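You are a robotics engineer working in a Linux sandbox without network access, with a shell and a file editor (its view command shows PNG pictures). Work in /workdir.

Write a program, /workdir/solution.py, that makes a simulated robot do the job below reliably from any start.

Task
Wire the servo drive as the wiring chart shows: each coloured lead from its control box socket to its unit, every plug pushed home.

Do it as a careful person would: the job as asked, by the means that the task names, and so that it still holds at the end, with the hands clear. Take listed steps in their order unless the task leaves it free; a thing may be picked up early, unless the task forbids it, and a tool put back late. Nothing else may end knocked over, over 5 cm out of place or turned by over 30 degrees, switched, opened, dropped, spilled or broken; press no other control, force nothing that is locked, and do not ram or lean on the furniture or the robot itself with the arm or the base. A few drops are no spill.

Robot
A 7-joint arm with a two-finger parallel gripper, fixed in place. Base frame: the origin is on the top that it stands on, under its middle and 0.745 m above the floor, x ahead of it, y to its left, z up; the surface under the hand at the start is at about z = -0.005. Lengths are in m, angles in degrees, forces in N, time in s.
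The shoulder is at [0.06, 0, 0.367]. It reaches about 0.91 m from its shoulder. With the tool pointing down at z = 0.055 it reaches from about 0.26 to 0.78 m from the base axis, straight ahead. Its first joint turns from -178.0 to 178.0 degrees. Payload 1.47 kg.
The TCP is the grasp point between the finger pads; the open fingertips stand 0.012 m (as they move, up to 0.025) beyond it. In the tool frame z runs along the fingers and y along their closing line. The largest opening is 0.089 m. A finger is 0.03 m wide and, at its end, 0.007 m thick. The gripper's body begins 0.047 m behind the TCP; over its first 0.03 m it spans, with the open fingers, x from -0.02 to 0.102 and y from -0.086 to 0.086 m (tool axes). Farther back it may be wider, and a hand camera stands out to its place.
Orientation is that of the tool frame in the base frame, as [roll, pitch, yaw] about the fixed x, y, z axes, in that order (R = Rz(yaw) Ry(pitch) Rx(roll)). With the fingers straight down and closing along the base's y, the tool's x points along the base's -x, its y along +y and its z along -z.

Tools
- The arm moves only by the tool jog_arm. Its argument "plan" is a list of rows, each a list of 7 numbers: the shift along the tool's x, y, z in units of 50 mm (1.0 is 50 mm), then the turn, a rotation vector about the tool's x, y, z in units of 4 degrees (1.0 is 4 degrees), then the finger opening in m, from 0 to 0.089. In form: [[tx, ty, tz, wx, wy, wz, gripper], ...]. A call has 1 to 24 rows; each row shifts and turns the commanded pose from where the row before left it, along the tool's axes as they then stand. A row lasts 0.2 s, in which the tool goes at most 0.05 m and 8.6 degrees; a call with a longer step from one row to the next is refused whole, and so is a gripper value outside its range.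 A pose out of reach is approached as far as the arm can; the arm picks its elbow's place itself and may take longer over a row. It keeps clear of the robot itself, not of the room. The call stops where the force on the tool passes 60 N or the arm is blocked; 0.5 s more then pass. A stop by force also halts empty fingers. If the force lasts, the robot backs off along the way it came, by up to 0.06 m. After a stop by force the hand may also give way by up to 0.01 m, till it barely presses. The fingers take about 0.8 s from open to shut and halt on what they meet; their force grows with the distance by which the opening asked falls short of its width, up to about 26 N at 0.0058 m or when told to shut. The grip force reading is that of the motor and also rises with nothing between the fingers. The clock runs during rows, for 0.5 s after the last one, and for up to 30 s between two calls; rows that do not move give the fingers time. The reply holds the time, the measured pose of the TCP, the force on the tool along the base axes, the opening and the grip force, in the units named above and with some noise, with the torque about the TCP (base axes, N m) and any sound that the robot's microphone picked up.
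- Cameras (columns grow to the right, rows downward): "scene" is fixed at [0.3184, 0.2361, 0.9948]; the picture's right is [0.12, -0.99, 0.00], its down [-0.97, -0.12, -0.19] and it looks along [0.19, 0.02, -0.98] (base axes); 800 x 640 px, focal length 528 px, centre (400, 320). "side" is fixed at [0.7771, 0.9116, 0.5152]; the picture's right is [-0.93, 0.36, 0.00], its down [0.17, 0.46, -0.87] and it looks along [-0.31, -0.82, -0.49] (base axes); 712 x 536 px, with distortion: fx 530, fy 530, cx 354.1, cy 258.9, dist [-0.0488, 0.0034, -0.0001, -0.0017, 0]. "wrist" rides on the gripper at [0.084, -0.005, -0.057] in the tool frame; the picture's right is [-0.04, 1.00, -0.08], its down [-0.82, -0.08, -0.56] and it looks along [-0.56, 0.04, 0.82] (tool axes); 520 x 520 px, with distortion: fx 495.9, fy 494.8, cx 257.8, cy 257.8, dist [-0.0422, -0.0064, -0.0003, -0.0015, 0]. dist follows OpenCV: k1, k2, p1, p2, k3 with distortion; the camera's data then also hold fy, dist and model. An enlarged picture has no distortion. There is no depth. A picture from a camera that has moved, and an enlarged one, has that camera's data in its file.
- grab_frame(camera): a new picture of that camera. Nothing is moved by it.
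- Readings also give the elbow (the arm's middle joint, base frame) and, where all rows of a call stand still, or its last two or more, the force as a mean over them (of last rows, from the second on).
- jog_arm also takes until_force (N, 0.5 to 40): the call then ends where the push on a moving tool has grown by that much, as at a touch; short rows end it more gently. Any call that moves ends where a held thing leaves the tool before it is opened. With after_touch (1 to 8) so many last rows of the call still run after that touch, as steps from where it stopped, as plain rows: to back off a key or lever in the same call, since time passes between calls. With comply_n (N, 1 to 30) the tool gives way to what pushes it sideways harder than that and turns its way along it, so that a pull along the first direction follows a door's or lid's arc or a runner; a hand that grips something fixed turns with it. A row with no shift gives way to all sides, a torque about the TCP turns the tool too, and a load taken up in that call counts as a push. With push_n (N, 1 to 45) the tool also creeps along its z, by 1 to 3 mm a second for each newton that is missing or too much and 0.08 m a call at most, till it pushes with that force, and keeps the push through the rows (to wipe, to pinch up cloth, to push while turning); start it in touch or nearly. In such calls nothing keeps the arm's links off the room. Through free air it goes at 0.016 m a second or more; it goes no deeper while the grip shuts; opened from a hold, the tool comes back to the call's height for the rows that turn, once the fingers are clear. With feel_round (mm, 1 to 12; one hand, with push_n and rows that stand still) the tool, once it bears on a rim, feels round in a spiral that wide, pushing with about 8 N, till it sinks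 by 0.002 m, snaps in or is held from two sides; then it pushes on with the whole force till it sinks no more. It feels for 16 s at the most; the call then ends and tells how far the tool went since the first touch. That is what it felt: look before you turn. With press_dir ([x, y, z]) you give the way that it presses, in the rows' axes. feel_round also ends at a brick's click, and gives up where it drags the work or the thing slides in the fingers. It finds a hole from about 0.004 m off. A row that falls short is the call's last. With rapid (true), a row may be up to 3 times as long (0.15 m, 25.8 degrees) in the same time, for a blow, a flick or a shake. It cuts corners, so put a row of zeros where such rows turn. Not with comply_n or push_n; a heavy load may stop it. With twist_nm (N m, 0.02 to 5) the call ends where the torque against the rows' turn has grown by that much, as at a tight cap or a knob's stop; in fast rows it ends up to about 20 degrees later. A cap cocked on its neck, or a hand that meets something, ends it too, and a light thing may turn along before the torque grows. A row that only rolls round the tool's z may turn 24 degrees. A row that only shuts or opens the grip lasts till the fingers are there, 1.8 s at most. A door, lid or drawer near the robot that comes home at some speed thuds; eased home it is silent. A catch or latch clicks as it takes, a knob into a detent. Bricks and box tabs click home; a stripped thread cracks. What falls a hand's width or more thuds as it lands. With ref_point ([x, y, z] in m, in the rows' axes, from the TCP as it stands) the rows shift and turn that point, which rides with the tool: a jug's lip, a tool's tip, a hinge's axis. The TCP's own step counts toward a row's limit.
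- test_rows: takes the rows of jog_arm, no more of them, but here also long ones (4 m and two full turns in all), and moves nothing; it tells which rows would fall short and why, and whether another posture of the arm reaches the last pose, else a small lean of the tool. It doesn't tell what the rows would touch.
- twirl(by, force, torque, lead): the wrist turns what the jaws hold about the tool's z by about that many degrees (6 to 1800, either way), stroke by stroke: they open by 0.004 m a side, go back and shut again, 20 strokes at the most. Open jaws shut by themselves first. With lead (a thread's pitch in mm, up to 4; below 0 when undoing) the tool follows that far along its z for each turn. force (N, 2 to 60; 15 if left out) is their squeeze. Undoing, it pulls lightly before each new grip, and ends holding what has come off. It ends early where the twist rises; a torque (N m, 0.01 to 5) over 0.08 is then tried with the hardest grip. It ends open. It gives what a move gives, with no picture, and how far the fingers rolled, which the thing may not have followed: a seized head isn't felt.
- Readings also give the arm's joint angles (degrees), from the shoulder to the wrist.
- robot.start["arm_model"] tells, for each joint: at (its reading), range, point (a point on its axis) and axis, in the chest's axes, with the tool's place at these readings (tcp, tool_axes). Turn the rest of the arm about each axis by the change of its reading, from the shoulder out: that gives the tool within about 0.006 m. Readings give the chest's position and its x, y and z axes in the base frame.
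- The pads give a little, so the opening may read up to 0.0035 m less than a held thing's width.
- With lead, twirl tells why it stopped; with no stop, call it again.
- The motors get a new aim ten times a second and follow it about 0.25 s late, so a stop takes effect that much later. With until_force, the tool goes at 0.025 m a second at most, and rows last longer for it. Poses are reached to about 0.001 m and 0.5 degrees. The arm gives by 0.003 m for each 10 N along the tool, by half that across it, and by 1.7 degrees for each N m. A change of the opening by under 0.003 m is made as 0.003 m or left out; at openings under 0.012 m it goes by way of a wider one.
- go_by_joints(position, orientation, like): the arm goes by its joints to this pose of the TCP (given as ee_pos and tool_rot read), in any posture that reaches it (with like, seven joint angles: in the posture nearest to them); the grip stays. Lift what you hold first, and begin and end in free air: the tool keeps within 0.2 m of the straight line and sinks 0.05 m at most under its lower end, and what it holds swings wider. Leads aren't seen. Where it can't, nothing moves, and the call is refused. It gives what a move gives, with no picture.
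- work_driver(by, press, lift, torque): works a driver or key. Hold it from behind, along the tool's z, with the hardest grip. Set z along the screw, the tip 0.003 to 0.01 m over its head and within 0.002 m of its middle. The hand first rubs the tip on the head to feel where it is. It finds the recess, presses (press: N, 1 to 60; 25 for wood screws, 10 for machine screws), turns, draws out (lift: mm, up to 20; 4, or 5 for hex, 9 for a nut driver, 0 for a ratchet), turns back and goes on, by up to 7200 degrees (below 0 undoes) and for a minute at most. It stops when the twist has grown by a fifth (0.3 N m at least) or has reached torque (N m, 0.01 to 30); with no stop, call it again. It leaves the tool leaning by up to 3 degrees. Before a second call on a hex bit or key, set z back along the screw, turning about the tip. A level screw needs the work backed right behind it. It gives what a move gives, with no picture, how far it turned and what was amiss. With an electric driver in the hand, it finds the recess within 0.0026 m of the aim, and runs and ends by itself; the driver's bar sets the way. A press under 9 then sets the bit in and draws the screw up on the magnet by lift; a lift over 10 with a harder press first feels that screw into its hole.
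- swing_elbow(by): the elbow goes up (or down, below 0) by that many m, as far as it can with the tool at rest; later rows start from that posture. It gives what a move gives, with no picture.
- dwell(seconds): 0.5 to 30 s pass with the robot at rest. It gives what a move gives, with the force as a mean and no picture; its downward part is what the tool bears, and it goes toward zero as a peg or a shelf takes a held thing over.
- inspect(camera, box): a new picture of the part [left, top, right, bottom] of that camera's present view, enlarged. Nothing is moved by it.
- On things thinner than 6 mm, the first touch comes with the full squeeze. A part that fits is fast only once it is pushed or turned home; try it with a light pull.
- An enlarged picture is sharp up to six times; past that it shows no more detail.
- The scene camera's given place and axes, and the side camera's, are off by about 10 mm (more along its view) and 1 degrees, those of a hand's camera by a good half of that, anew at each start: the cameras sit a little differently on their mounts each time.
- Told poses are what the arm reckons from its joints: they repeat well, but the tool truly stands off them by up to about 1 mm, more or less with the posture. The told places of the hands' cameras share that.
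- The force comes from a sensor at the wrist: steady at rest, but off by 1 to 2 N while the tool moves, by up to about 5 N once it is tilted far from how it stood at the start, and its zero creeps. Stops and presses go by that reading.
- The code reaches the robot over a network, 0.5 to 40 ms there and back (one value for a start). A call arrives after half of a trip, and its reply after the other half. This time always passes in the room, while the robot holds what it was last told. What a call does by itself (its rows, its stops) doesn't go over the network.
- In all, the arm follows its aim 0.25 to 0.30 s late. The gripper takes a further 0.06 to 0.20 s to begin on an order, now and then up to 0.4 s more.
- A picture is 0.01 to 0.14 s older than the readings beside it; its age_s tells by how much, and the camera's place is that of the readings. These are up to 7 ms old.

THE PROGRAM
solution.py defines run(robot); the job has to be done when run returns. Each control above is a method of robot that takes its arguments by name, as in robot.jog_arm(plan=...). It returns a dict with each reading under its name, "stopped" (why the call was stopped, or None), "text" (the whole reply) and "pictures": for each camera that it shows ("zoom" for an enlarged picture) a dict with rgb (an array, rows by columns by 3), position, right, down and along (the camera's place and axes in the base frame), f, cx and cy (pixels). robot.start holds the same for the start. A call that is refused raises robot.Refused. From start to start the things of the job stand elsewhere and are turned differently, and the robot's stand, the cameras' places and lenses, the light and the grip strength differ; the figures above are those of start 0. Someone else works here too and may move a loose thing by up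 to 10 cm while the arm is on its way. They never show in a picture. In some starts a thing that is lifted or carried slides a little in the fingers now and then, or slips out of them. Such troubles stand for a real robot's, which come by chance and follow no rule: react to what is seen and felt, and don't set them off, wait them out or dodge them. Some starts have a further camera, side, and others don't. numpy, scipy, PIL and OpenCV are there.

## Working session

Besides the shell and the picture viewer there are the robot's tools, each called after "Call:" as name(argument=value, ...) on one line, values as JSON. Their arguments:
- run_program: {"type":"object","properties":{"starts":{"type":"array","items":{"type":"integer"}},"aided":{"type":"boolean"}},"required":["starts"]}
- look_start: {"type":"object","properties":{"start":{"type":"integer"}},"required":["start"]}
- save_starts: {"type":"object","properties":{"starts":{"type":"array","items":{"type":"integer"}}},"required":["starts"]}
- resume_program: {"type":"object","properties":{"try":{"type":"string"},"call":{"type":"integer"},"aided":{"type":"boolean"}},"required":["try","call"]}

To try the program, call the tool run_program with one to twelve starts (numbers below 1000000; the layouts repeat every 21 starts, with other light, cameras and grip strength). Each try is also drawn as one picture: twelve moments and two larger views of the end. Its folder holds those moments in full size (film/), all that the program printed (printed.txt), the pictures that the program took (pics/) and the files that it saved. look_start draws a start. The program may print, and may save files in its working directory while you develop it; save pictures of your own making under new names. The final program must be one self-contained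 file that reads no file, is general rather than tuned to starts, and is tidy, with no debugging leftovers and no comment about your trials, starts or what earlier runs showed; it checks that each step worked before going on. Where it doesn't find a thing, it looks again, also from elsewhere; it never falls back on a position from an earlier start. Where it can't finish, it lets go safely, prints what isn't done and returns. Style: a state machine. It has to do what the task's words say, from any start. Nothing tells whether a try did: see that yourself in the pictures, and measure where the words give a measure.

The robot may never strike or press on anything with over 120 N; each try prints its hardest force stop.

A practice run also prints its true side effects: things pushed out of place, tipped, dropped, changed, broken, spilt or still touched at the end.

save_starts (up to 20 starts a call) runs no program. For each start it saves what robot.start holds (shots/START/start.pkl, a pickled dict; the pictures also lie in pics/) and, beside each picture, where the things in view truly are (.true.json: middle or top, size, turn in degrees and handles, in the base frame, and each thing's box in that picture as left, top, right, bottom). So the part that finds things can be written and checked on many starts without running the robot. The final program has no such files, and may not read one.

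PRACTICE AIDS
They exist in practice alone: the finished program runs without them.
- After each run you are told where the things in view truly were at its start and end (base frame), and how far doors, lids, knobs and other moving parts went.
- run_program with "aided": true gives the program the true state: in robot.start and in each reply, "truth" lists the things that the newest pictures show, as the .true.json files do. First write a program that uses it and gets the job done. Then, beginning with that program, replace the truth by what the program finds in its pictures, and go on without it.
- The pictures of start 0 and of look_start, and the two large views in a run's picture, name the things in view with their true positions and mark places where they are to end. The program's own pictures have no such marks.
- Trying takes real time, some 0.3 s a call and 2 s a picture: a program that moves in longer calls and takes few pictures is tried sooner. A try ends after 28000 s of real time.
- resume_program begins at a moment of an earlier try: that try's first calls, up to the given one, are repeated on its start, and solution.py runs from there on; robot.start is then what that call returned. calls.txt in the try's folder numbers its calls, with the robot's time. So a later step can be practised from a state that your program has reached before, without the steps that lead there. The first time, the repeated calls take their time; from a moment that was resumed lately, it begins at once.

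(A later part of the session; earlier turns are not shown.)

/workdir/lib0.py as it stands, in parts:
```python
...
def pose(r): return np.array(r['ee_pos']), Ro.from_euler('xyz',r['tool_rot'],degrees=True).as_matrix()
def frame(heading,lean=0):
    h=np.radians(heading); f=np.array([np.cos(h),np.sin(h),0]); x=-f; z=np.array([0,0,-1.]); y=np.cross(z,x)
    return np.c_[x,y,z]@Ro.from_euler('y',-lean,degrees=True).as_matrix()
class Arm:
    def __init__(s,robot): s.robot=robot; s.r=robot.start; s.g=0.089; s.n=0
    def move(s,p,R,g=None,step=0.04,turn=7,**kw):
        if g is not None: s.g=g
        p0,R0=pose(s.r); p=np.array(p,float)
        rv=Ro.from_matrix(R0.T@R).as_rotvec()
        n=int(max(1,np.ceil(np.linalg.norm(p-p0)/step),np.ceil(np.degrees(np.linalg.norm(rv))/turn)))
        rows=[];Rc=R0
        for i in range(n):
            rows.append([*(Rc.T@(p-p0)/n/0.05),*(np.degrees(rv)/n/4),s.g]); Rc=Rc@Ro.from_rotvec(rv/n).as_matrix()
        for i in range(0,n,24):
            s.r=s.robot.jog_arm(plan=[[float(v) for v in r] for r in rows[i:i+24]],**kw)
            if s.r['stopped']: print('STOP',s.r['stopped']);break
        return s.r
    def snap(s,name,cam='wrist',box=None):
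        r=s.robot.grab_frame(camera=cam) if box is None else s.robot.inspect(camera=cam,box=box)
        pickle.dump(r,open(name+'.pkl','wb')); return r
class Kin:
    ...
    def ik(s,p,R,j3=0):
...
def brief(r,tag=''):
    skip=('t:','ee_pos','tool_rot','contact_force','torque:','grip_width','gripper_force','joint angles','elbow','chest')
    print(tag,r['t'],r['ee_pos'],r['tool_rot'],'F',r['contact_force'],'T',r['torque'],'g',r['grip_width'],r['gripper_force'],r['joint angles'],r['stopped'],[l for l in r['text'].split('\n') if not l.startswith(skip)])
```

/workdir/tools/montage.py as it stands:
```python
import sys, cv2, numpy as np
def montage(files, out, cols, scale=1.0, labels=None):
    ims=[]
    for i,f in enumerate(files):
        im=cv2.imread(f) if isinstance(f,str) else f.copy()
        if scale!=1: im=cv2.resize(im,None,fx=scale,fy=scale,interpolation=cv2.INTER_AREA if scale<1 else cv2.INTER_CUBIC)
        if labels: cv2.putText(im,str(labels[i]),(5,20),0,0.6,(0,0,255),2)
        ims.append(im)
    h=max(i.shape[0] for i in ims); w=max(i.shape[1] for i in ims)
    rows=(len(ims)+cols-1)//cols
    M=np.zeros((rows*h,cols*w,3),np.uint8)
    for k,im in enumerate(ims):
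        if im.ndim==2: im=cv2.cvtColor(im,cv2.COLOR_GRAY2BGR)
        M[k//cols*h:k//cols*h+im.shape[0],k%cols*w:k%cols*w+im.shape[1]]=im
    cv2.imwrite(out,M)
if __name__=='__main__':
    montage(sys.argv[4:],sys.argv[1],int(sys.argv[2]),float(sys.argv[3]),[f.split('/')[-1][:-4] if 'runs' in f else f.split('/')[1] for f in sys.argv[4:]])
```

Call:
run_program(starts=[0], aided=true)

```text
start 0: the program ran to its end; ended at 14 s after 16 calls; force stops 2, the hardest at 90 N; side effects: none; picture: runs/005_start0/film.png
truly, at the start (base frame, m): red lead middle [0.375, 0.22, -0.001]; red plug middle [0.485, 0.28, 0.003], turned -87.0 degrees; red plug middle [0.461, 0.112, 0.003], turned -119.0 degrees; blue lead middle [0.517, 0.464, -0.003]; blue plug middle [0.638, 0.49, 0.003], turned -113.0 degrees; blue plug middle [0.571, 0.337, 0.003], turned -133.0 degrees; green lead middle [0.442, 0.286, -0.003]; green plug middle [0.561, 0.288, 0.003], turned -119.0 degrees; green plug middle [0.504, 0.183, 0.003], turned -119.0 degrees; yellow lead middle [0.331, 0.096, -0.003]; yellow plug middle [0.462, 0.047, 0.003], turned -135.0 degrees; yellow plug middle [0.335, 0.001, 0.003], turned -109.0 degrees; wiring chart middle [0.738, -0.015, 0.192], turned -135.0 degrees; pattern weight middle [0.387, -0.447, 0.017], turned -69.0 degrees
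truly, at the end (base frame, m): red lead middle [0.375, 0.22, -0.001]; red plug middle [0.485, 0.28, 0.003], turned -87.0 degrees; red plug middle [0.461, 0.112, 0.003], turned -119.0 degrees; blue lead middle [0.517, 0.464, -0.003]; blue plug middle [0.638, 0.49, 0.003], turned -113.0 degrees; blue plug middle [0.571, 0.337, 0.003], turned -133.0 degrees; green lead middle [0.442, 0.286, -0.003]; green plug middle [0.561, 0.288, 0.003], turned -119.0 degrees; green plug middle [0.504, 0.183, 0.003], turned -119.0 degrees; yellow lead middle [0.331, 0.096, -0.003]; yellow plug middle [0.462, 0.047, 0.003], turned -135.0 degrees; yellow plug middle [0.335, 0.001, 0.003], turned -109.0 degrees; wiring chart middle [0.738, -0.015, 0.192], turned -135.0 degrees
[  15.7093   -2.8278    0.      124.7646    0.0079   58.034  -119.2979] 2.163621585181354e-06
 6.1 [0.4892, 0.1213, 0.3005] [179.9, -0.2, 135.1] F [0.2, -0.2, -0.3] T [0.03, 0.02, 0.0] g 0.0889 0.1 [3.8, -2.8, 11.7, 124.7, 0.9, 58.1, -120.1] None []
 8.1 [0.4894, 0.1198, 0.2498] [-179.7, 45.4, 135.1] F [0.4, -0.1, 0.0] T [0.03, 0.03, -0.01] g 0.0889 0.1 [6.7, -0.4, 25.7, 139.2, -63.2, 51.0, -56.1] None ["joints allow a turn about the tool's z of: [230.0, -110.0]"]
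 9.8 [0.5712, 0.1141, 0.0602] [179.5, 19.7, 135.7] F [-5.5, 5.8, 4.0] T [0.19, -0.13, 0.4] g 0.0901 1.7 [-3.0, 37.1, 18.3, 118.2, -65.1, 29.6, -66.3] None ["joints allow a turn about the tool's z of: [330.0, -110.0]"]
 11.4 [0.6867, 0.2426, 0.0369] [-177.5, 18.6, 136.6] F [-37.4, 4.2, -2.3] T [-0.15, -0.39, 0.26] g 0.0828 0.1 [11.2, 64.6, 22.5, 71.3, -51.2, 52.1, -81.0] None ["joints allow a turn about the tool's z of: [300.0, -100.0]"]
STOP stopped in row 6: the force on the tool passed its limit at 80 N (the readings are from after the stop); the commanded pose is now the measured one
 13.1 [0.61, 0.149, 0.0559] [178.5, 18.9, 135.9] F [0.4, 1.4, 0.7] T [-0.07, 0.05, -0.05] g 0.0897 0.7 [-1.3, 43.7, 20.6, 107.8, -61.2, 33.4, -70.3] stopped in row 6: the force on the tool passed its limit at 80 N (the readings are from after the stop); the commanded pose is now the measured one ["joints allow a turn about the tool's z of: [330.0, -110.0]", 'stops so far: 1, the hardest at 80 N', 'stopped in row 6: the force on the tool passed its limit at 80 N (the readings are from after the stop); the commanded pose is now the measured one']
STOP stopped in row 3: the force on the tool passed its limit at 90 N (the readings are from after the stop); the commanded pose is now the measured one
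 14.1 [0.6059, 0.1562, 0.0596] [178.4, 13.7, 138.6] F [1.2, 1.6, 0.9] T [-0.08, 0.17, -0.04] g 0.0699 0.8 [-5.5, 44.1, 24.7, 107.8, -55.3, 33.2, -79.5] stopped in row 3: the force on the tool passed its limit at 90 N (the readings are from after the stop); the commanded pose is now the measured one ["joints allow a turn about the tool's z of: [330.0, -100.0]", 'stops so far: 2, the hardest at 90 N', 'stopped in row 3: the force on the tool passed its limit at 90 N (the readings are from after the stop); the commanded pose is now the measured one']
```

```bash
cd /workdir && d=$(ls -d runs/* | tail -1); cat $d/printed.txt;  python3 tools/montage.py view/a.png 3 1 $(ls $d/pics/*.png | tail -10 | head -9); cp $(ls $d/pics/*.png | tail -1) view/b.png
```

```text
[  15.7093   -2.8278    0.      124.7646    0.0079   58.034  -119.2979] 2.163621585181354e-06
 6.1 [0.4892, 0.1213, 0.3005] [179.9, -0.2, 135.1] F [0.2, -0.2, -0.3] T [0.03, 0.02, 0.0] g 0.0889 0.1 [3.8, -2.8, 11.7, 124.7, 0.9, 58.1, -120.1] None []
 8.1 [0.4894, 0.1198, 0.2498] [-179.7, 45.4, 135.1] F [0.4, -0.1, 0.0] T [0.03, 0.03, -0.01] g 0.0889 0.1 [6.7, -0.4, 25.7, 139.2, -63.2, 51.0, -56.1] None ["joints allow a turn about the tool's z of: [230.0, -110.0]"]
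 9.8 [0.5712, 0.1141, 0.0602] [179.5, 19.7, 135.7] F [-5.5, 5.8, 4.0] T [0.19, -0.13, 0.4] g 0.0901 1.7 [-3.0, 37.1, 18.3, 118.2, -65.1, 29.6, -66.3] None ["joints allow a turn about the tool's z of: [330.0, -110.0]"]
 11.4 [0.6867, 0.2426, 0.0369] [-177.5, 18.6, 136.6] F [-37.4, 4.2, -2.3] T [-0.15, -0.39, 0.26] g 0.0828 0.1 [11.2, 64.6, 22.5, 71.3, -51.2, 52.1, -81.0] None ["joints allow a turn about the tool's z of: [300.0, -100.0]"]
STOP stopped in row 6: the force on the tool passed its limit at 80 N (the readings are from after the stop); the commanded pose is now the measured one
 13.1 [0.61, 0.149, 0.0559] [178.5, 18.9, 135.9] F [0.4, 1.4, 0.7] T [-0.07, 0.05, -0.05] g 0.0897 0.7 [-1.3, 43.7, 20.6, 107.8, -61.2, 33.4, -70.3] stopped in row 6: the force on the tool passed its limit at 80 N (the readings are from after the stop); the commanded pose is now the measured one ["joints allow a turn about the tool's z of: [330.0, -110.0]", 'stops so far: 1, the hardest at 80 N', 'stopped in row 6: the force on the tool passed its limit at 80 N (the readings are from after the stop); the commanded pose is now the measured one']
STOP stopped in row 3: the force on the tool passed its limit at 90 N (the readings are from after the stop); the commanded pose is now the measured one
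 14.1 [0.6059, 0.1562, 0.0596] [178.4, 13.7, 138.6] F [1.2, 1.6, 0.9] T [-0.08, 0.17, -0.04] g 0.0699 0.8 [-5.5, 44.1, 24.7, 107.8, -55.3, 33.2, -79.5] stopped in row 3: the force on the tool passed its limit at 90 N (the readings are from after the stop); the commanded pose is now the measured one ["joints allow a turn about the tool's z of: [330.0, -100.0]", 'stops so far: 2, the hardest at 90 N', 'stopped in row 3: the force on the tool passed its limit at 90 N (the readings are from after the stop); the commanded pose is now the measured one']
```

View /workdir/view/a.png

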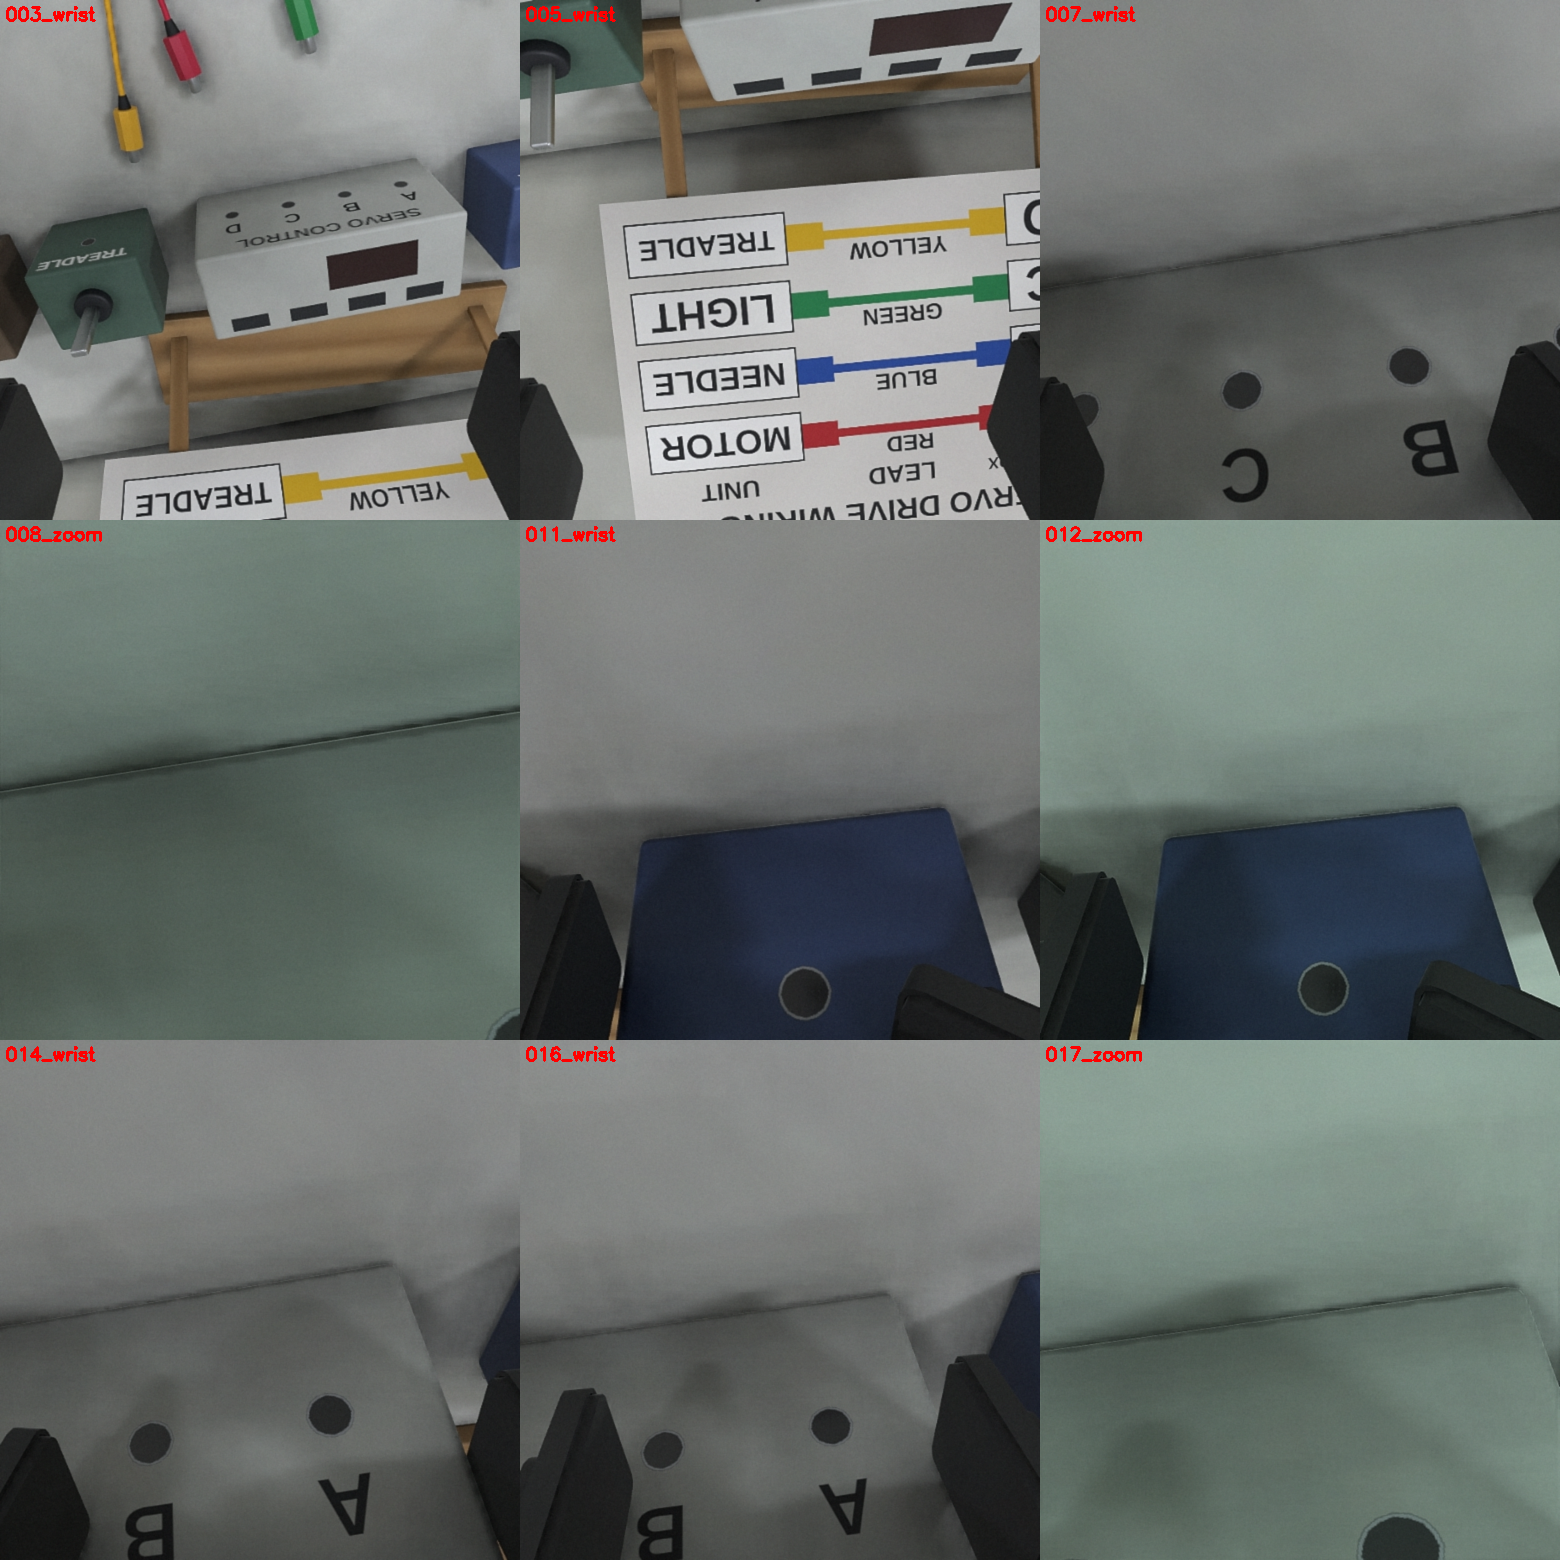

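View /workdir/view/b.png

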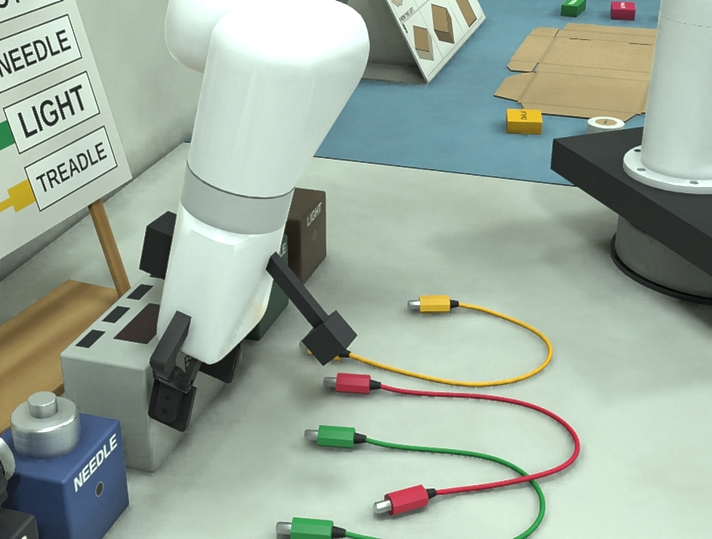

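```bash
cd /workdir && cat > tools/cam.py <<'E'
import numpy as np, cv2, json
np.set_printoptions(precision=4,suppress=True,linewidth=200)
def loadpic(path):
    d=json.load(open(path[:-4]+'.json')); d['rgb']=cv2.imread(path)[:,:,::-1].copy(); return d
class View:
    def __init__(s,d):
        if isinstance(d,str): d=loadpic(d)
        s.rgb=d['rgb']; s.o=np.array(d['position'],float); s.A=np.array([d['right'],d['down'],d['along']],float)
        s.K=np.array([[d['f'],0,d['cx']],[0,d.get('fy',d['f']),d['cy']],[0,0,1.]]); s.dist=np.array(d.get('dist',[0]*5),float)
    def proj(s,P):
        P=np.asarray(P,float); c=(P.reshape(-1,3)-s.o)@s.A.T
        return cv2.projectPoints(c,np.zeros(3),np.zeros(3),s.K,s.dist)[0].reshape(P.shape[:-1]+(2,))
    def ray(s,uv):
        n=cv2.undistortPoints(np.array(uv,float).reshape(-1,1,2),s.K,s.dist).reshape(-1,2)
        d=np.c_[n,np.ones(len(n))]@s.A; return (d/np.linalg.norm(d,axis=1)[:,None]).squeeze()
    def hit(s,uv,p,n):
        d=s.ray(uv); t=(np.array(p)-s.o)@n/(d@n); return s.o+(d.T*t).T
def tri(obs):
    M=np.zeros((3,3));b=np.zeros(3)
    for v,uv in obs:
        d=v.ray(uv);Q=np.eye(3)-np.outer(d,d);M+=Q;b+=Q@v.o
    p=np.linalg.solve(M,b); return p,[ (v.proj(p)-uv).round(1) for v,uv in obs]
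E
cat > /tmp/m.py <<'E'
import sys; sys.path.insert(0,'tools')
from cam import *
V=lambda n:View(f'runs/005_start0/pics/{n}.png')
a,b,c,d=V('003_wrist'),V('007_wrist'),V('014_wrist'),V('011_wrist')
A=tri([(a,(400,184)),(c,(330,375))]);B=tri([(a,(345,194)),(b,(369,366)),(c,(150,403))]);C=tri([(a,(288,204)),(b,(202,390))]);D=tri([(a,(232,215)),(b,(40,409))])
print(A,B,C,D,sep='\n')
u=D[0]-A[0];u[2]=0;u/=np.linalg.norm(u);print(np.degrees(np.arctan2(u[1],u[0])))
u=np.array([np.cos(np.radians(-137)),np.sin(np.radians(-137)),0])
f=np.array([-u[1],u[0],0]);o=(B[0]+C[0])/2;o[2]=-0.005
F=np.array([u,f,[0,0,1]])
for n,uv in [('boxBL',(415,158)),('boxBR',(197,200)),('boxTL',(465,207)),('boxTR',(195,256)),('tr hole',(87,241)),('trBL',(149,208)),('trBR',(56,223)),('trTL',(140,255)),('trTR',(26,272))]:
    print(n,F@(a.hit(uv,o,f)-o),F@(a.hit(uv,o,F[2])-o))
print('needle',F@(d.hit((284,473),o,f)-o),F@(d.hit((122,322),o,F[2])-o),F@(d.hit((427,287),o,F[2])-o))
import pickle
out=[]
for i in range(21):
    v=View(f'shots/{i}/pics/000_scene.png')
E
python3 /tmp/m.py
```

```text
(array([0.6305, 0.1506, 0.0353]), [array([ 0.2, -0. ]), array([-0.7, -0.2])])
(array([0.6033, 0.1186, 0.0362]), [array([-0.6, -1.1]), array([-3.6,  2.2]), array([5.6, 0.2])])
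(array([0.5778, 0.0848, 0.0354]), [array([-0.3, -0.1]), array([0.7, 0.1])])
(array([0.5514, 0.0512, 0.035 ]), [array([-1.4, -0.7]), array([4.2, 1.4])])
-128.5129489270522
boxBL [-0.0992 -0.     -0.0261] [-0.0879 -0.0113 -0.    ]
boxBR [0.0871 0.     0.0344] [ 0.0889  0.0176 -0.    ]
boxTL [-0.1038 -0.      0.0641] [-0.1411  0.0361 -0.    ]
boxTR [ 0.0871 -0.      0.1085] [ 0.0948  0.0719 -0.    ]
tr hole [0.1567 0.     0.0842] [ 0.1833  0.0509 -0.    ]
trBL [0.1211 0.     0.0432] [ 0.1281  0.0227 -0.    ]
trBR [0.1828 0.     0.0583] [ 0.2046  0.0322 -0.    ]
trTL [0.1208 0.     0.1041] [ 0.1416  0.0678 -0.    ]
trTR [0.1861 0.     0.1158] [ 0.2411  0.0789 -0.    ]
needle [-0.1704  0.      0.0358] [-0.1285 -0.0187 -0.    ] [-0.2079 -0.0319 -0.    ]
```

```bash
cd /workdir && sed -i 's/radians(-137)/radians(-128.5)/g' /tmp/m.py && cat >> /tmp/m.py <<'E'
print(o)
from montage import montage
def rect(v,o,u,w,xr,yr,res):
    X,Y=np.meshgrid(np.arange(*xr,res),np.arange(yr[1],yr[0],-res))
    m=v.proj(o+X[...,None]*u+Y[...,None]*w).astype(np.float32)
    im=cv2.remap(v.rgb,m[...,0],m[...,1],cv2.INTER_CUBIC)[:,:,::-1].copy()
    for x in np.arange(np.ceil(xr[0]/0.05)*.05,xr[1],0.05):
        c=int((x-xr[0])/res); im[::6,c]=(0,0,255); cv2.putText(im,'%.2f'%x,(c,12),0,0.4,(0,0,255))
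    for y in np.arange(np.ceil(yr[0]/0.05)*.05,yr[1],0.05):
        c=min(im.shape[0]-1,int((yr[1]-y)/res)); im[c,::6]=(0,0,255); cv2.putText(im,'%.2f'%y,(0,c),0,0.4,(0,0,255))
    return im
s=View('runs/004_start0/pics/014_zoom.png')
montage([rect(s,o+[0,0,.08],u,f,(-.4,.4),(-.05,.15),.0005),rect(a,o,u,F[2],(-.4,.4),(-.02,.18),.0005),rect(View('shots/0/pics/000_side.png'),o+.04*f,u,F[2],(-.4,.4),(-.02,.18),.0005)],'view/a.png',1)
E
python3 /tmp/m.py
```

```text
(array([0.6305, 0.1506, 0.0353]), [array([ 0.2, -0. ]), array([-0.7, -0.2])])
(array([0.6033, 0.1186, 0.0362]), [array([-0.6, -1.1]), array([-3.6,  2.2]), array([5.6, 0.2])])
(array([0.5778, 0.0848, 0.0354]), [array([-0.3, -0.1]), array([0.7, 0.1])])
(array([0.5514, 0.0512, 0.035 ]), [array([-1.4, -0.7]), array([4.2, 1.4])])
-128.5129489270522
boxBL [-0.0872  0.      0.0037] [-0.0886  0.0018 -0.    ]
boxBR [0.0894 0.     0.0085] [ 0.0905  0.0043 -0.    ]
boxTL [-0.0909 -0.      0.088 ] [-0.1342  0.0566 -0.    ]
boxTR [ 0.0895 -0.      0.0886] [ 0.1044  0.0571 -0.    ]
tr hole [0.1718 0.     0.0422] [ 0.1888  0.0233 -0.    ]
trBL [0.1283 0.     0.0072] [ 0.13    0.0036 -0.    ]
trBR [ 0.2056 -0.      0.0033] [ 0.2071  0.0016 -0.    ]
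trTL [ 0.128 -0.     0.075] [ 0.15    0.0461 -0.    ]
trTR [0.21   0.     0.0702] [ 0.2501  0.0424 -0.    ]
needle [-0.1699 -0.      0.0418] [-0.1298  0.0005 -0.    ] [-0.2103 -0.0008 -0.    ]
[ 0.5906  0.1017 -0.005 ]
```

View /workdir/view/a.png

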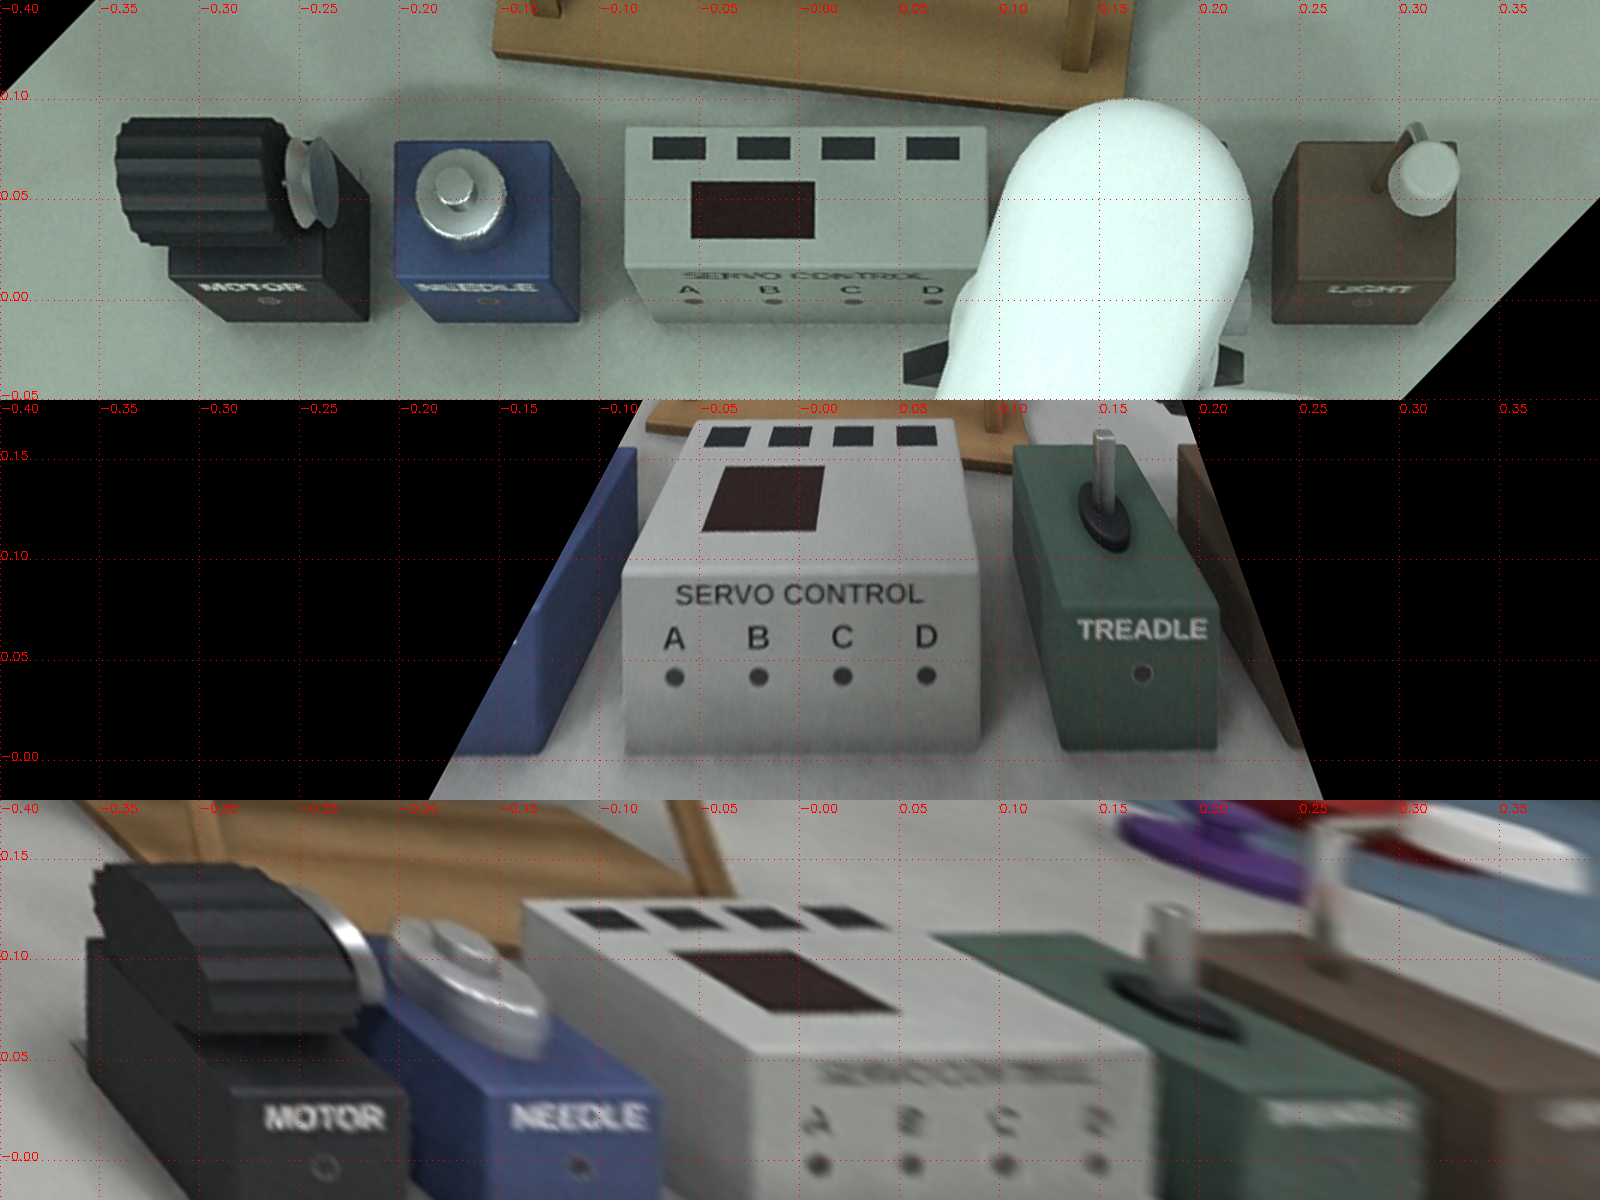

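```bash
cd /workdir && cat lib0.py > solution.py; cat >> solution.py <<'E'
def run(robot):
    a=Arm(robot);k=Kin(robot.start)
    hd=-38.5
    U=lambda h:np.array([np.cos(np.radians(h)),np.sin(np.radians(h)),0]); Z=np.array([0,0,1.])
    f=U(hd); l=np.array([-f[1],f[0],0])
    C=np.array([0.5778,0.0848,0.034])
    p=C-0.1*f+[0,0,0.25];R=frame(hd);q,e=k.ik(p,R)
    a.r=robot.go_by_joints(position=p.tolist(),orientation=Ro.from_matrix(R).as_euler('xyz',degrees=True).tolist(),like=q.tolist())
    for g in (0.016,0.03,0.05):
        a.move([0.54,0.43,0.04],R,g=g)
        brief(a.move([0.54,0.43,0.0],R,step=0.002,until_force=3),f'touch {g}')
    a.move([0.54,0.43,0.08],R,g=0.034)
    P=np.array([0.504,0.183,0.003]);Rg=frame(-29)
    G=P-0.006*U(-29)
    brief(a.move(G+0.03*U(-29)+0.07*Z,Rg));a.snap('a')
    brief(a.move(G+0.04*Z,Rg));a.snap('a')
    brief(a.move(G+0.02*Z,Rg,until_force=4));a.snap('b')
    brief(a.move(pose(a.r)[0],Rg,g=0),'shut');a.snap('c')
    brief(a.move(G+0.06*Z,Rg),'lift');r=a.snap('d')
    t=min((x for x in r['truth'] if x['name']=='green plug'),key=lambda x:np.linalg.norm(np.array(x['centre'])-pose(a.r)[0]));print(t)
    p,Rr=pose(a.r);off=Rr.T@(np.array(t['centre'])-p);print(off)
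    a.snap('t','side',[300,200,420,300])
    T=C-R@off-0.0245*f
    brief(a.move(T-0.012*f,R),'pre');a.snap('e')
    for i in range(14):
        brief(a.move(T+(-0.004+0.0015*i)*f,R),f'in {i}')
        if np.linalg.norm(a.r['contact_force'])>40:break
    r=a.snap('f');print([x for x in r['truth'] if x['name']=='green plug'])
    a.snap('t','side',[240,200,360,300])
E
```

```text
(no output)
```

Call:
run_program(starts=[0], aided=true)

```text
start 0: the program ran to its end; ended at 41 s after 37 calls; force stops 0; side effects: drive green lead b is still touched; picture: runs/006_start0/film.png
truly, at the start (base frame, m): red lead middle [0.375, 0.22, -0.001]; red plug middle [0.485, 0.28, 0.003], turned -87.0 degrees; red plug middle [0.461, 0.112, 0.003], turned -119.0 degrees; blue lead middle [0.517, 0.464, -0.003]; blue plug middle [0.638, 0.49, 0.003], turned -113.0 degrees; blue plug middle [0.571, 0.337, 0.003], turned -133.0 degrees; green lead middle [0.442, 0.286, -0.003]; green plug middle [0.561, 0.288, 0.003], turned -119.0 degrees; green plug middle [0.504, 0.183, 0.003], turned -119.0 degrees; yellow lead middle [0.331, 0.096, -0.003]; yellow plug middle [0.462, 0.047, 0.003], turned -135.0 degrees; yellow plug middle [0.335, 0.001, 0.003], turned -109.0 degrees; wiring chart middle [0.738, -0.015, 0.192], turned -135.0 degrees; pattern weight middle [0.387, -0.447, 0.017], turned -69.0 degrees
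truly, at the end (base frame, m): red lead middle [0.375, 0.213, -0.002]; red plug middle [0.486, 0.277, 0.003], turned -77.0 degrees; red plug middle [0.461, 0.112, 0.003], turned -119.0 degrees; blue lead middle [0.517, 0.464, -0.003]; blue plug middle [0.638, 0.49, 0.003], turned -113.0 degrees; blue plug middle [0.571, 0.337, 0.003], turned -133.0 degrees; green lead middle [0.473, 0.225, 0.001]; green plug middle [0.564, 0.289, 0.003], turned -105.0 degrees; green plug middle [0.56, 0.1, 0.032], turned -129.0 degrees; yellow lead middle [0.331, 0.096, -0.003]; yellow plug middle [0.462, 0.047, 0.003], turned -135.0 degrees; yellow plug middle [0.335, 0.001, 0.003], turned -109.0 degrees; wiring chart middle [0.738, -0.015, 0.192], turned -135.0 degrees
 0.6] T [0.09, 0.04, 0.01] g 0.0156 26.1 [-8.5, 37.4, 19.4, 118.2, -25.2, 28.4, -112.2] None ["joints allow a turn about the tool's z of: [350.0, -80.0]"]
in 5 34.6 [0.5553, 0.1042, 0.0547] [-179.9, -0.5, 141.5] F [-8.1, 4.3, 4.0] T [0.09, 0.12, -0.05] g 0.0156 25.6 [-8.9, 37.6, 19.8, 117.8, -24.7, 28.9, -112.5] None ["joints allow a turn about the tool's z of: [350.0, -80.0]"]
in 6 35.4 [0.5552, 0.1042, 0.0547] [-180.0, -0.3, 141.5] F [-14.4, 7.4, 7.0] T [0.16, 0.15, -0.08] g 0.0156 25.8 [-8.9, 37.6, 19.7, 118.0, -24.8, 28.6, -112.4] None ["joints allow a turn about the tool's z of: [350.0, -80.0]"]
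in 7 36.1 [0.5553, 0.1041, 0.0547] [-179.8, -0.5, 142.0] F [-23.6, 12.2, 12.8] T [0.11, 0.17, -0.12] g 0.0156 26.3 [-9.1, 37.7, 20.0, 117.7, -24.9, 29.2, -112.9] None ["joints allow a turn about the tool's z of: [350.0, -80.0]"]
in 8 36.9 [0.557, 0.1027, 0.0508] [180.0, -0.6, 142.0] F [-26.1, 17.7, 6.6] T [0.3, 0.38, -0.05] g 0.0156 25.6 [-9.3, 38.5, 19.8, 117.3, -25.0, 28.8, -113.1] None ["joints allow a turn about the tool's z of: [350.0, -80.0]"]
in 9 37.7 [0.5572, 0.1026, 0.0509] [-179.6, -1.2, 142.1] F [-30.6, 22.9, 3.8] T [0.44, 0.49, -0.02] g 0.0156 25.6 [-8.3, 38.4, 19.0, 116.8, -23.0, 29.5, -114.8] None ["joints allow a turn about the tool's z of: [350.0, -80.0]"]
in 10 38.4 [0.5654, 0.0966, 0.0519] [179.6, 1.4, 141.7] F [-24.2, 21.5, -4.9] T [0.44, 0.35, 0.02] g 0.0156 25.7 [-7.0, 38.0, 17.0, 117.2, -25.0, 27.0, -112.9] None ["joints allow a turn about the tool's z of: [350.0, -80.0]"]
in 11 39.2 [0.5652, 0.0967, 0.0523] [-179.9, 0.4, 141.7] F [-21.2, 24.3, -11.7] T [-0.19, -0.21, 0.41] g 0.0156 26.0 [-7.6, 38.4, 17.7, 116.4, -24.1, 28.5, -113.8] None ["joints allow a turn about the tool's z of: [350.0, -80.0]"]
in 12 40.0 [0.565, 0.0967, 0.0527] [-179.8, -0.4, 141.7] F [-22.0, 27.1, -12.9] T [-0.26, -0.15, 0.36] g 0.0156 25.7 [-8.3, 38.6, 18.4, 115.9, -23.4, 29.4, -114.7] None ["joints allow a turn about the tool's z of: [350.0, -80.0]"]
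in 13 40.7 [0.565, 0.0967, 0.0527] [-179.8, -0.3, 141.7] F [-20.5, 30.7, -17.8] T [-0.26, -0.06, 0.28] g 0.0156 25.9 [-8.3, 38.6, 18.4, 116.0, -23.4, 29.3, -114.7] None ["joints allow a turn about the tool's z of: [350.0, -80.0]"]
[{'name': 'green plug', 'centre': [0.564, 0.289, 0.003], 'size': [0.016, 0.016, 0.049], 'yaw': -105.0, 'tilt': 90, 'foot_top_z': [-0.005, 0.011]}, {'name': 'green plug', 'centre': [0.56, 0.1, 0.032], 'size': [0.016, 0.016, 0.049], 'yaw': -129.0, 'tilt': 105, 'foot_top_z': [0.018, 0.046]}]
```

```bash
cd /workdir && d=$(ls -d runs/* | tail -1); sed 's/"joints allow[^"]*"//' $d/printed.txt | head -14;  python3 tools/montage.py view/a.png 3 0.8 $(ls $d/pics/*.png | tail -9)
```

```text
STOP stopped in row 12: the force on the tool changed by as much as was asked; the commanded pose now lies on the row's line, as far along as the tool got
touch 0.016 11.8 [0.5414, 0.4295, 0.0196] [179.9, 0.1, 141.4] F [0.5, -0.1, 0.3] T [0.01, 0.04, 0.01] g 0.0163 0.0 [28.5, 62.3, 18.2, 76.6, -23.2, 44.7, -87.2] stopped in row 12: the force on the tool changed by as much as was asked; the commanded pose now lies on the row's line, as far along as the tool got [, "stopped in row 12: the force on the tool changed by as much as was asked; the commanded pose now lies on the row's line, as far along as the tool got"]
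STOP stopped in row 13: the force on the tool changed by as much as was asked; the commanded pose now lies on the row's line, as far along as the tool got
touch 0.03 16.2 [0.5401, 0.4302, 0.0194] [-179.9, 0.1, 141.4] F [-0.1, -0.2, 0.6] T [0.02, -0.01, 0.0] g 0.0296 0.0 [28.6, 62.4, 18.3, 76.5, -23.3, 44.9, -87.1] stopped in row 13: the force on the tool changed by as much as was asked; the commanded pose now lies on the row's line, as far along as the tool got [, "stopped in row 13: the force on the tool changed by as much as was asked; the commanded pose now lies on the row's line, as far along as the tool got"]
STOP stopped in row 14: the force on the tool changed by as much as was asked; the commanded pose now lies on the row's line, as far along as the tool got
touch 0.05 20.9 [0.54, 0.4303, 0.0172] [-179.9, 0.1, 141.4] F [-0.1, -0.5, 0.8] T [0.04, 0.01, 0.01] g 0.0498 0.0 [28.6, 62.6, 18.3, 76.4, -23.4, 44.8, -87.0] stopped in row 14: the force on the tool changed by as much as was asked; the commanded pose now lies on the row's line, as far along as the tool got [, "stopped in row 14: the force on the tool changed by as much as was asked; the commanded pose now lies on the row's line, as far along as the tool got"]
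 24.0 [0.5242, 0.171, 0.0738] [-179.8, 0.2, 150.8] F [-0.3, 0.2, -0.3] T [-0.03, -0.01, 0.01] g 0.0334 0.0 [-3.1, 33.6, 22.4, 121.3, -25.8, 29.7, -112.3] None []
 25.0 [0.4988, 0.186, 0.0424] [179.9, -0.4, 150.8] F [0.5, -0.3, 0.2] T [0.04, 0.06, -0.01] g 0.0334 0.0 [0.3, 36.3, 20.1, 124.0, -28.7, 24.3, -107.5] None []
 26.4 [0.4994, 0.1863, 0.0231] [-180.0, 0.3, 151.3] F [0.0, -0.4, 0.2] T [0.06, -0.01, 0.01] g 0.0334 0.1 [2.6, 39.2, 17.5, 123.0, -31.2, 21.9, -105.7] None []
shut 27.7 [0.4993, 0.1864, 0.023] [-180.0, 0.3, 150.8] F [0.4, -0.7, 0.3] T [0.11, 0.05, 0.0] g 0.0156 26.2 [2.7, 39.2, 17.4, 123.0, -31.1, 21.8, -105.3] None []
lift 28.6 [0.4989, 0.1859, 0.0635] [179.9, -0.4, 151.3] F [0.2, -0.3, -0.7] T [0.05, 0.03, 0.0] g 0.0156 25.4 [-1.8, 33.3, 22.7, 124.9, -27.1, 26.7, -109.3] None []
{'name': 'green plug', 'centre': [0.503, 0.183, 0.043], 'size': [0.016, 0.016, 0.049], 'yaw': -119.0, 'tilt': 89, 'foot_top_z': [0.035, 0.051]}
[-0.0051 -0.0006  0.0205]
pre 29.8 [0.5448, 0.1115, 0.0545] [180.0, -0.1, 141.3] F [0.3, 0.3, 0.0] T [-0.03, 0.05, 0.0] g 0.0156 26.0 [-7.8, 36.5, 19.4, 120.0, -25.1, 27.5, -110.6] None []
```

View /workdir/view/a.png

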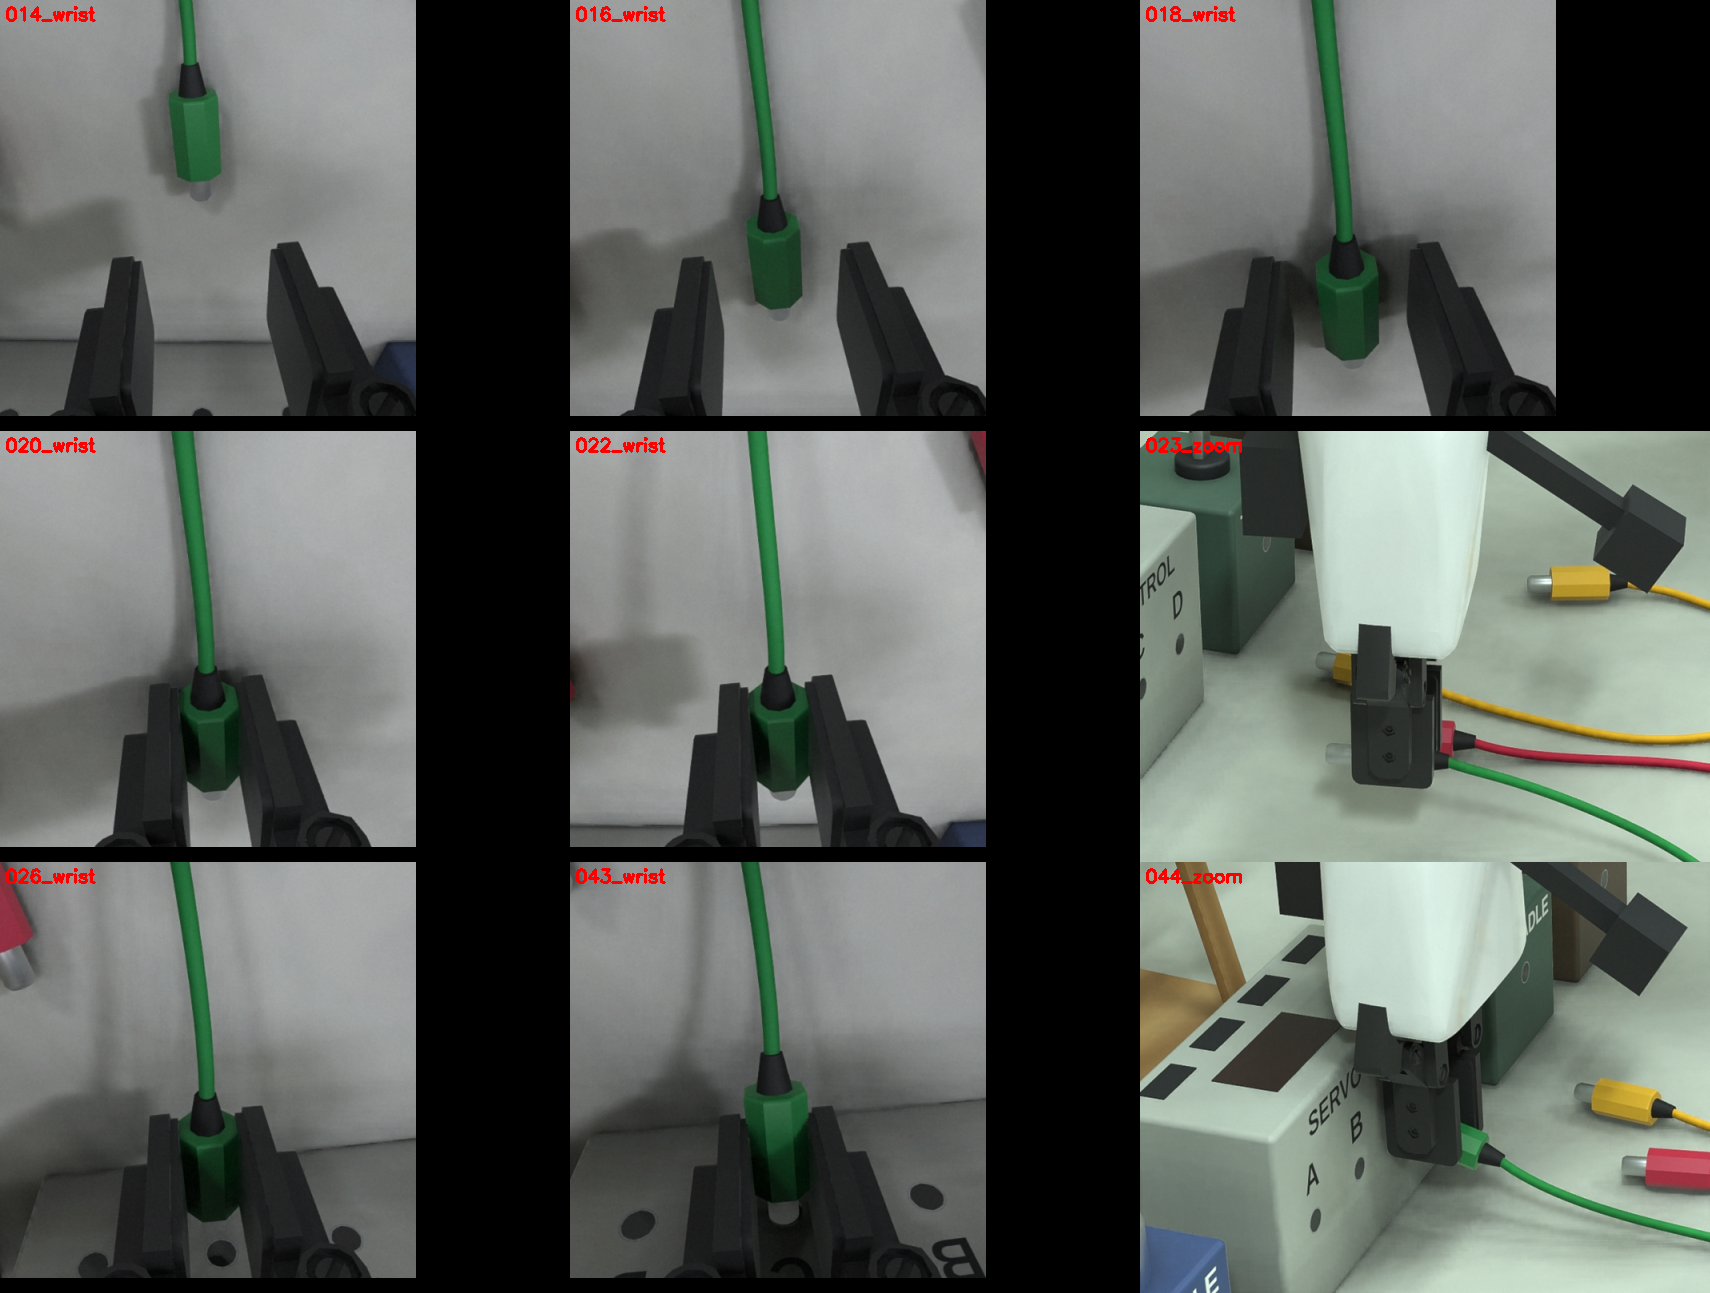

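```bash
cd /workdir && sed -n 17,24p runs/006_start0/calls.txt; sed 's/"joints allow[^"]*"//' runs/006_start0/printed.txt | sed -n 15,20p | cut -c1-130; python3 - <<'E'
s=open('lib0.py').read()
s=s.replace("s.g=0.089; s.n=0","s.g=0.089; s.n=0; s.cmd=pose(s.r)")
s=s.replace("p0,R0=pose(s.r); p=np.array(p,float)","p0,R0=s.cmd; p=np.array(p,float); s.cmd=(p,R)")
s=s.replace("if s.r['stopped']: print('STOP',s.r['stopped']);break","if s.r['stopped']: s.cmd=pose(s.r);break")
s=s.replace("'elbow','chest')","'elbow','chest','joints allow')").replace(",r['joint angles'],r['stopped'],",",")
s+='''
U=lambda h:np.array([np.cos(np.radians(h)),np.sin(np.radians(h)),0]); Z=np.array([0,0,1.])
def near(r,p,name='plug'):
    t=min((x for x in r['truth'] if name in x['name']),key=lambda x:np.linalg.norm(np.array(x['centre'])-p)); return t
'''
open('lib0.py','w').write(s)
E
cat lib0.py > solution.py; cat >> solution.py <<'E'
def run(robot):
    a=Arm(robot);a.g=0
    hd=-38.5
    f=U(hd);R=frame(hd)
    p=pose(a.r)[0]+0.002*Z
    for i in range(20):
        brief(a.move(p+(0.009+0.0015*i)*f,R),f'in {i} {(pose(a.r)[0]-p)@f:.4f}')
        if np.linalg.norm(a.r['contact_force'])>30:break
    r=a.snap('f');print(near(r,p))
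    a.snap('t','side',[240,220,340,300])
E
```

```text
17 28.6 s jog_arm
18 28.6 s grab_frame
19 28.7 s inspect
20 29.8 s jog_arm
21 29.8 s grab_frame
22 30.6 s jog_arm
23 31.4 s jog_arm
24 32.3 s jog_arm
in 0 30.6 [0.5525, 0.1061, 0.0542] [180.0, -0.1, 141.3] F [0.1, 0.3, -0.2] T [-0.03, 0.01, 0.0] g 0.0156 26.0 [-8.3, 37.2, 19.3, 1
in 1 31.4 [0.5525, 0.105, 0.0552] [-180.0, 0.0, 141.8] F [-0.1, -0.1, -0.2] T [0.03, 0.0, 0.01] g 0.0156 25.9 [-8.5, 37.1, 19.5, 1
in 2 32.3 [0.5548, 0.1039, 0.0539] [-179.9, 0.1, 141.5] F [0.2, -0.4, -0.1] T [0.07, 0.05, 0.01] g 0.0156 25.8 [-8.3, 37.4, 19.1, 
in 3 33.1 [0.555, 0.1043, 0.0547] [-179.9, 0.2, 141.5] F [0.1, -0.3, -0.1] T [0.06, 0.01, 0.0] g 0.0156 26.0 [-8.3, 37.3, 19.2, 11
in 4 33.9 [0.555, 0.1042, 0.0546] [-179.9, 0.0, 141.7] F [-2.0, 1.7, 0.6] T [0.09, 0.04, 0.01] g 0.0156 26.1 [-8.5, 37.4, 19.4, 11
in 5 34.6 [0.5553, 0.1042, 0.0547] [-179.9, -0.5, 141.5] F [-8.1, 4.3, 4.0] T [0.09, 0.12, -0.05] g 0.0156 25.6 [-8.9, 37.6, 19.8,
```

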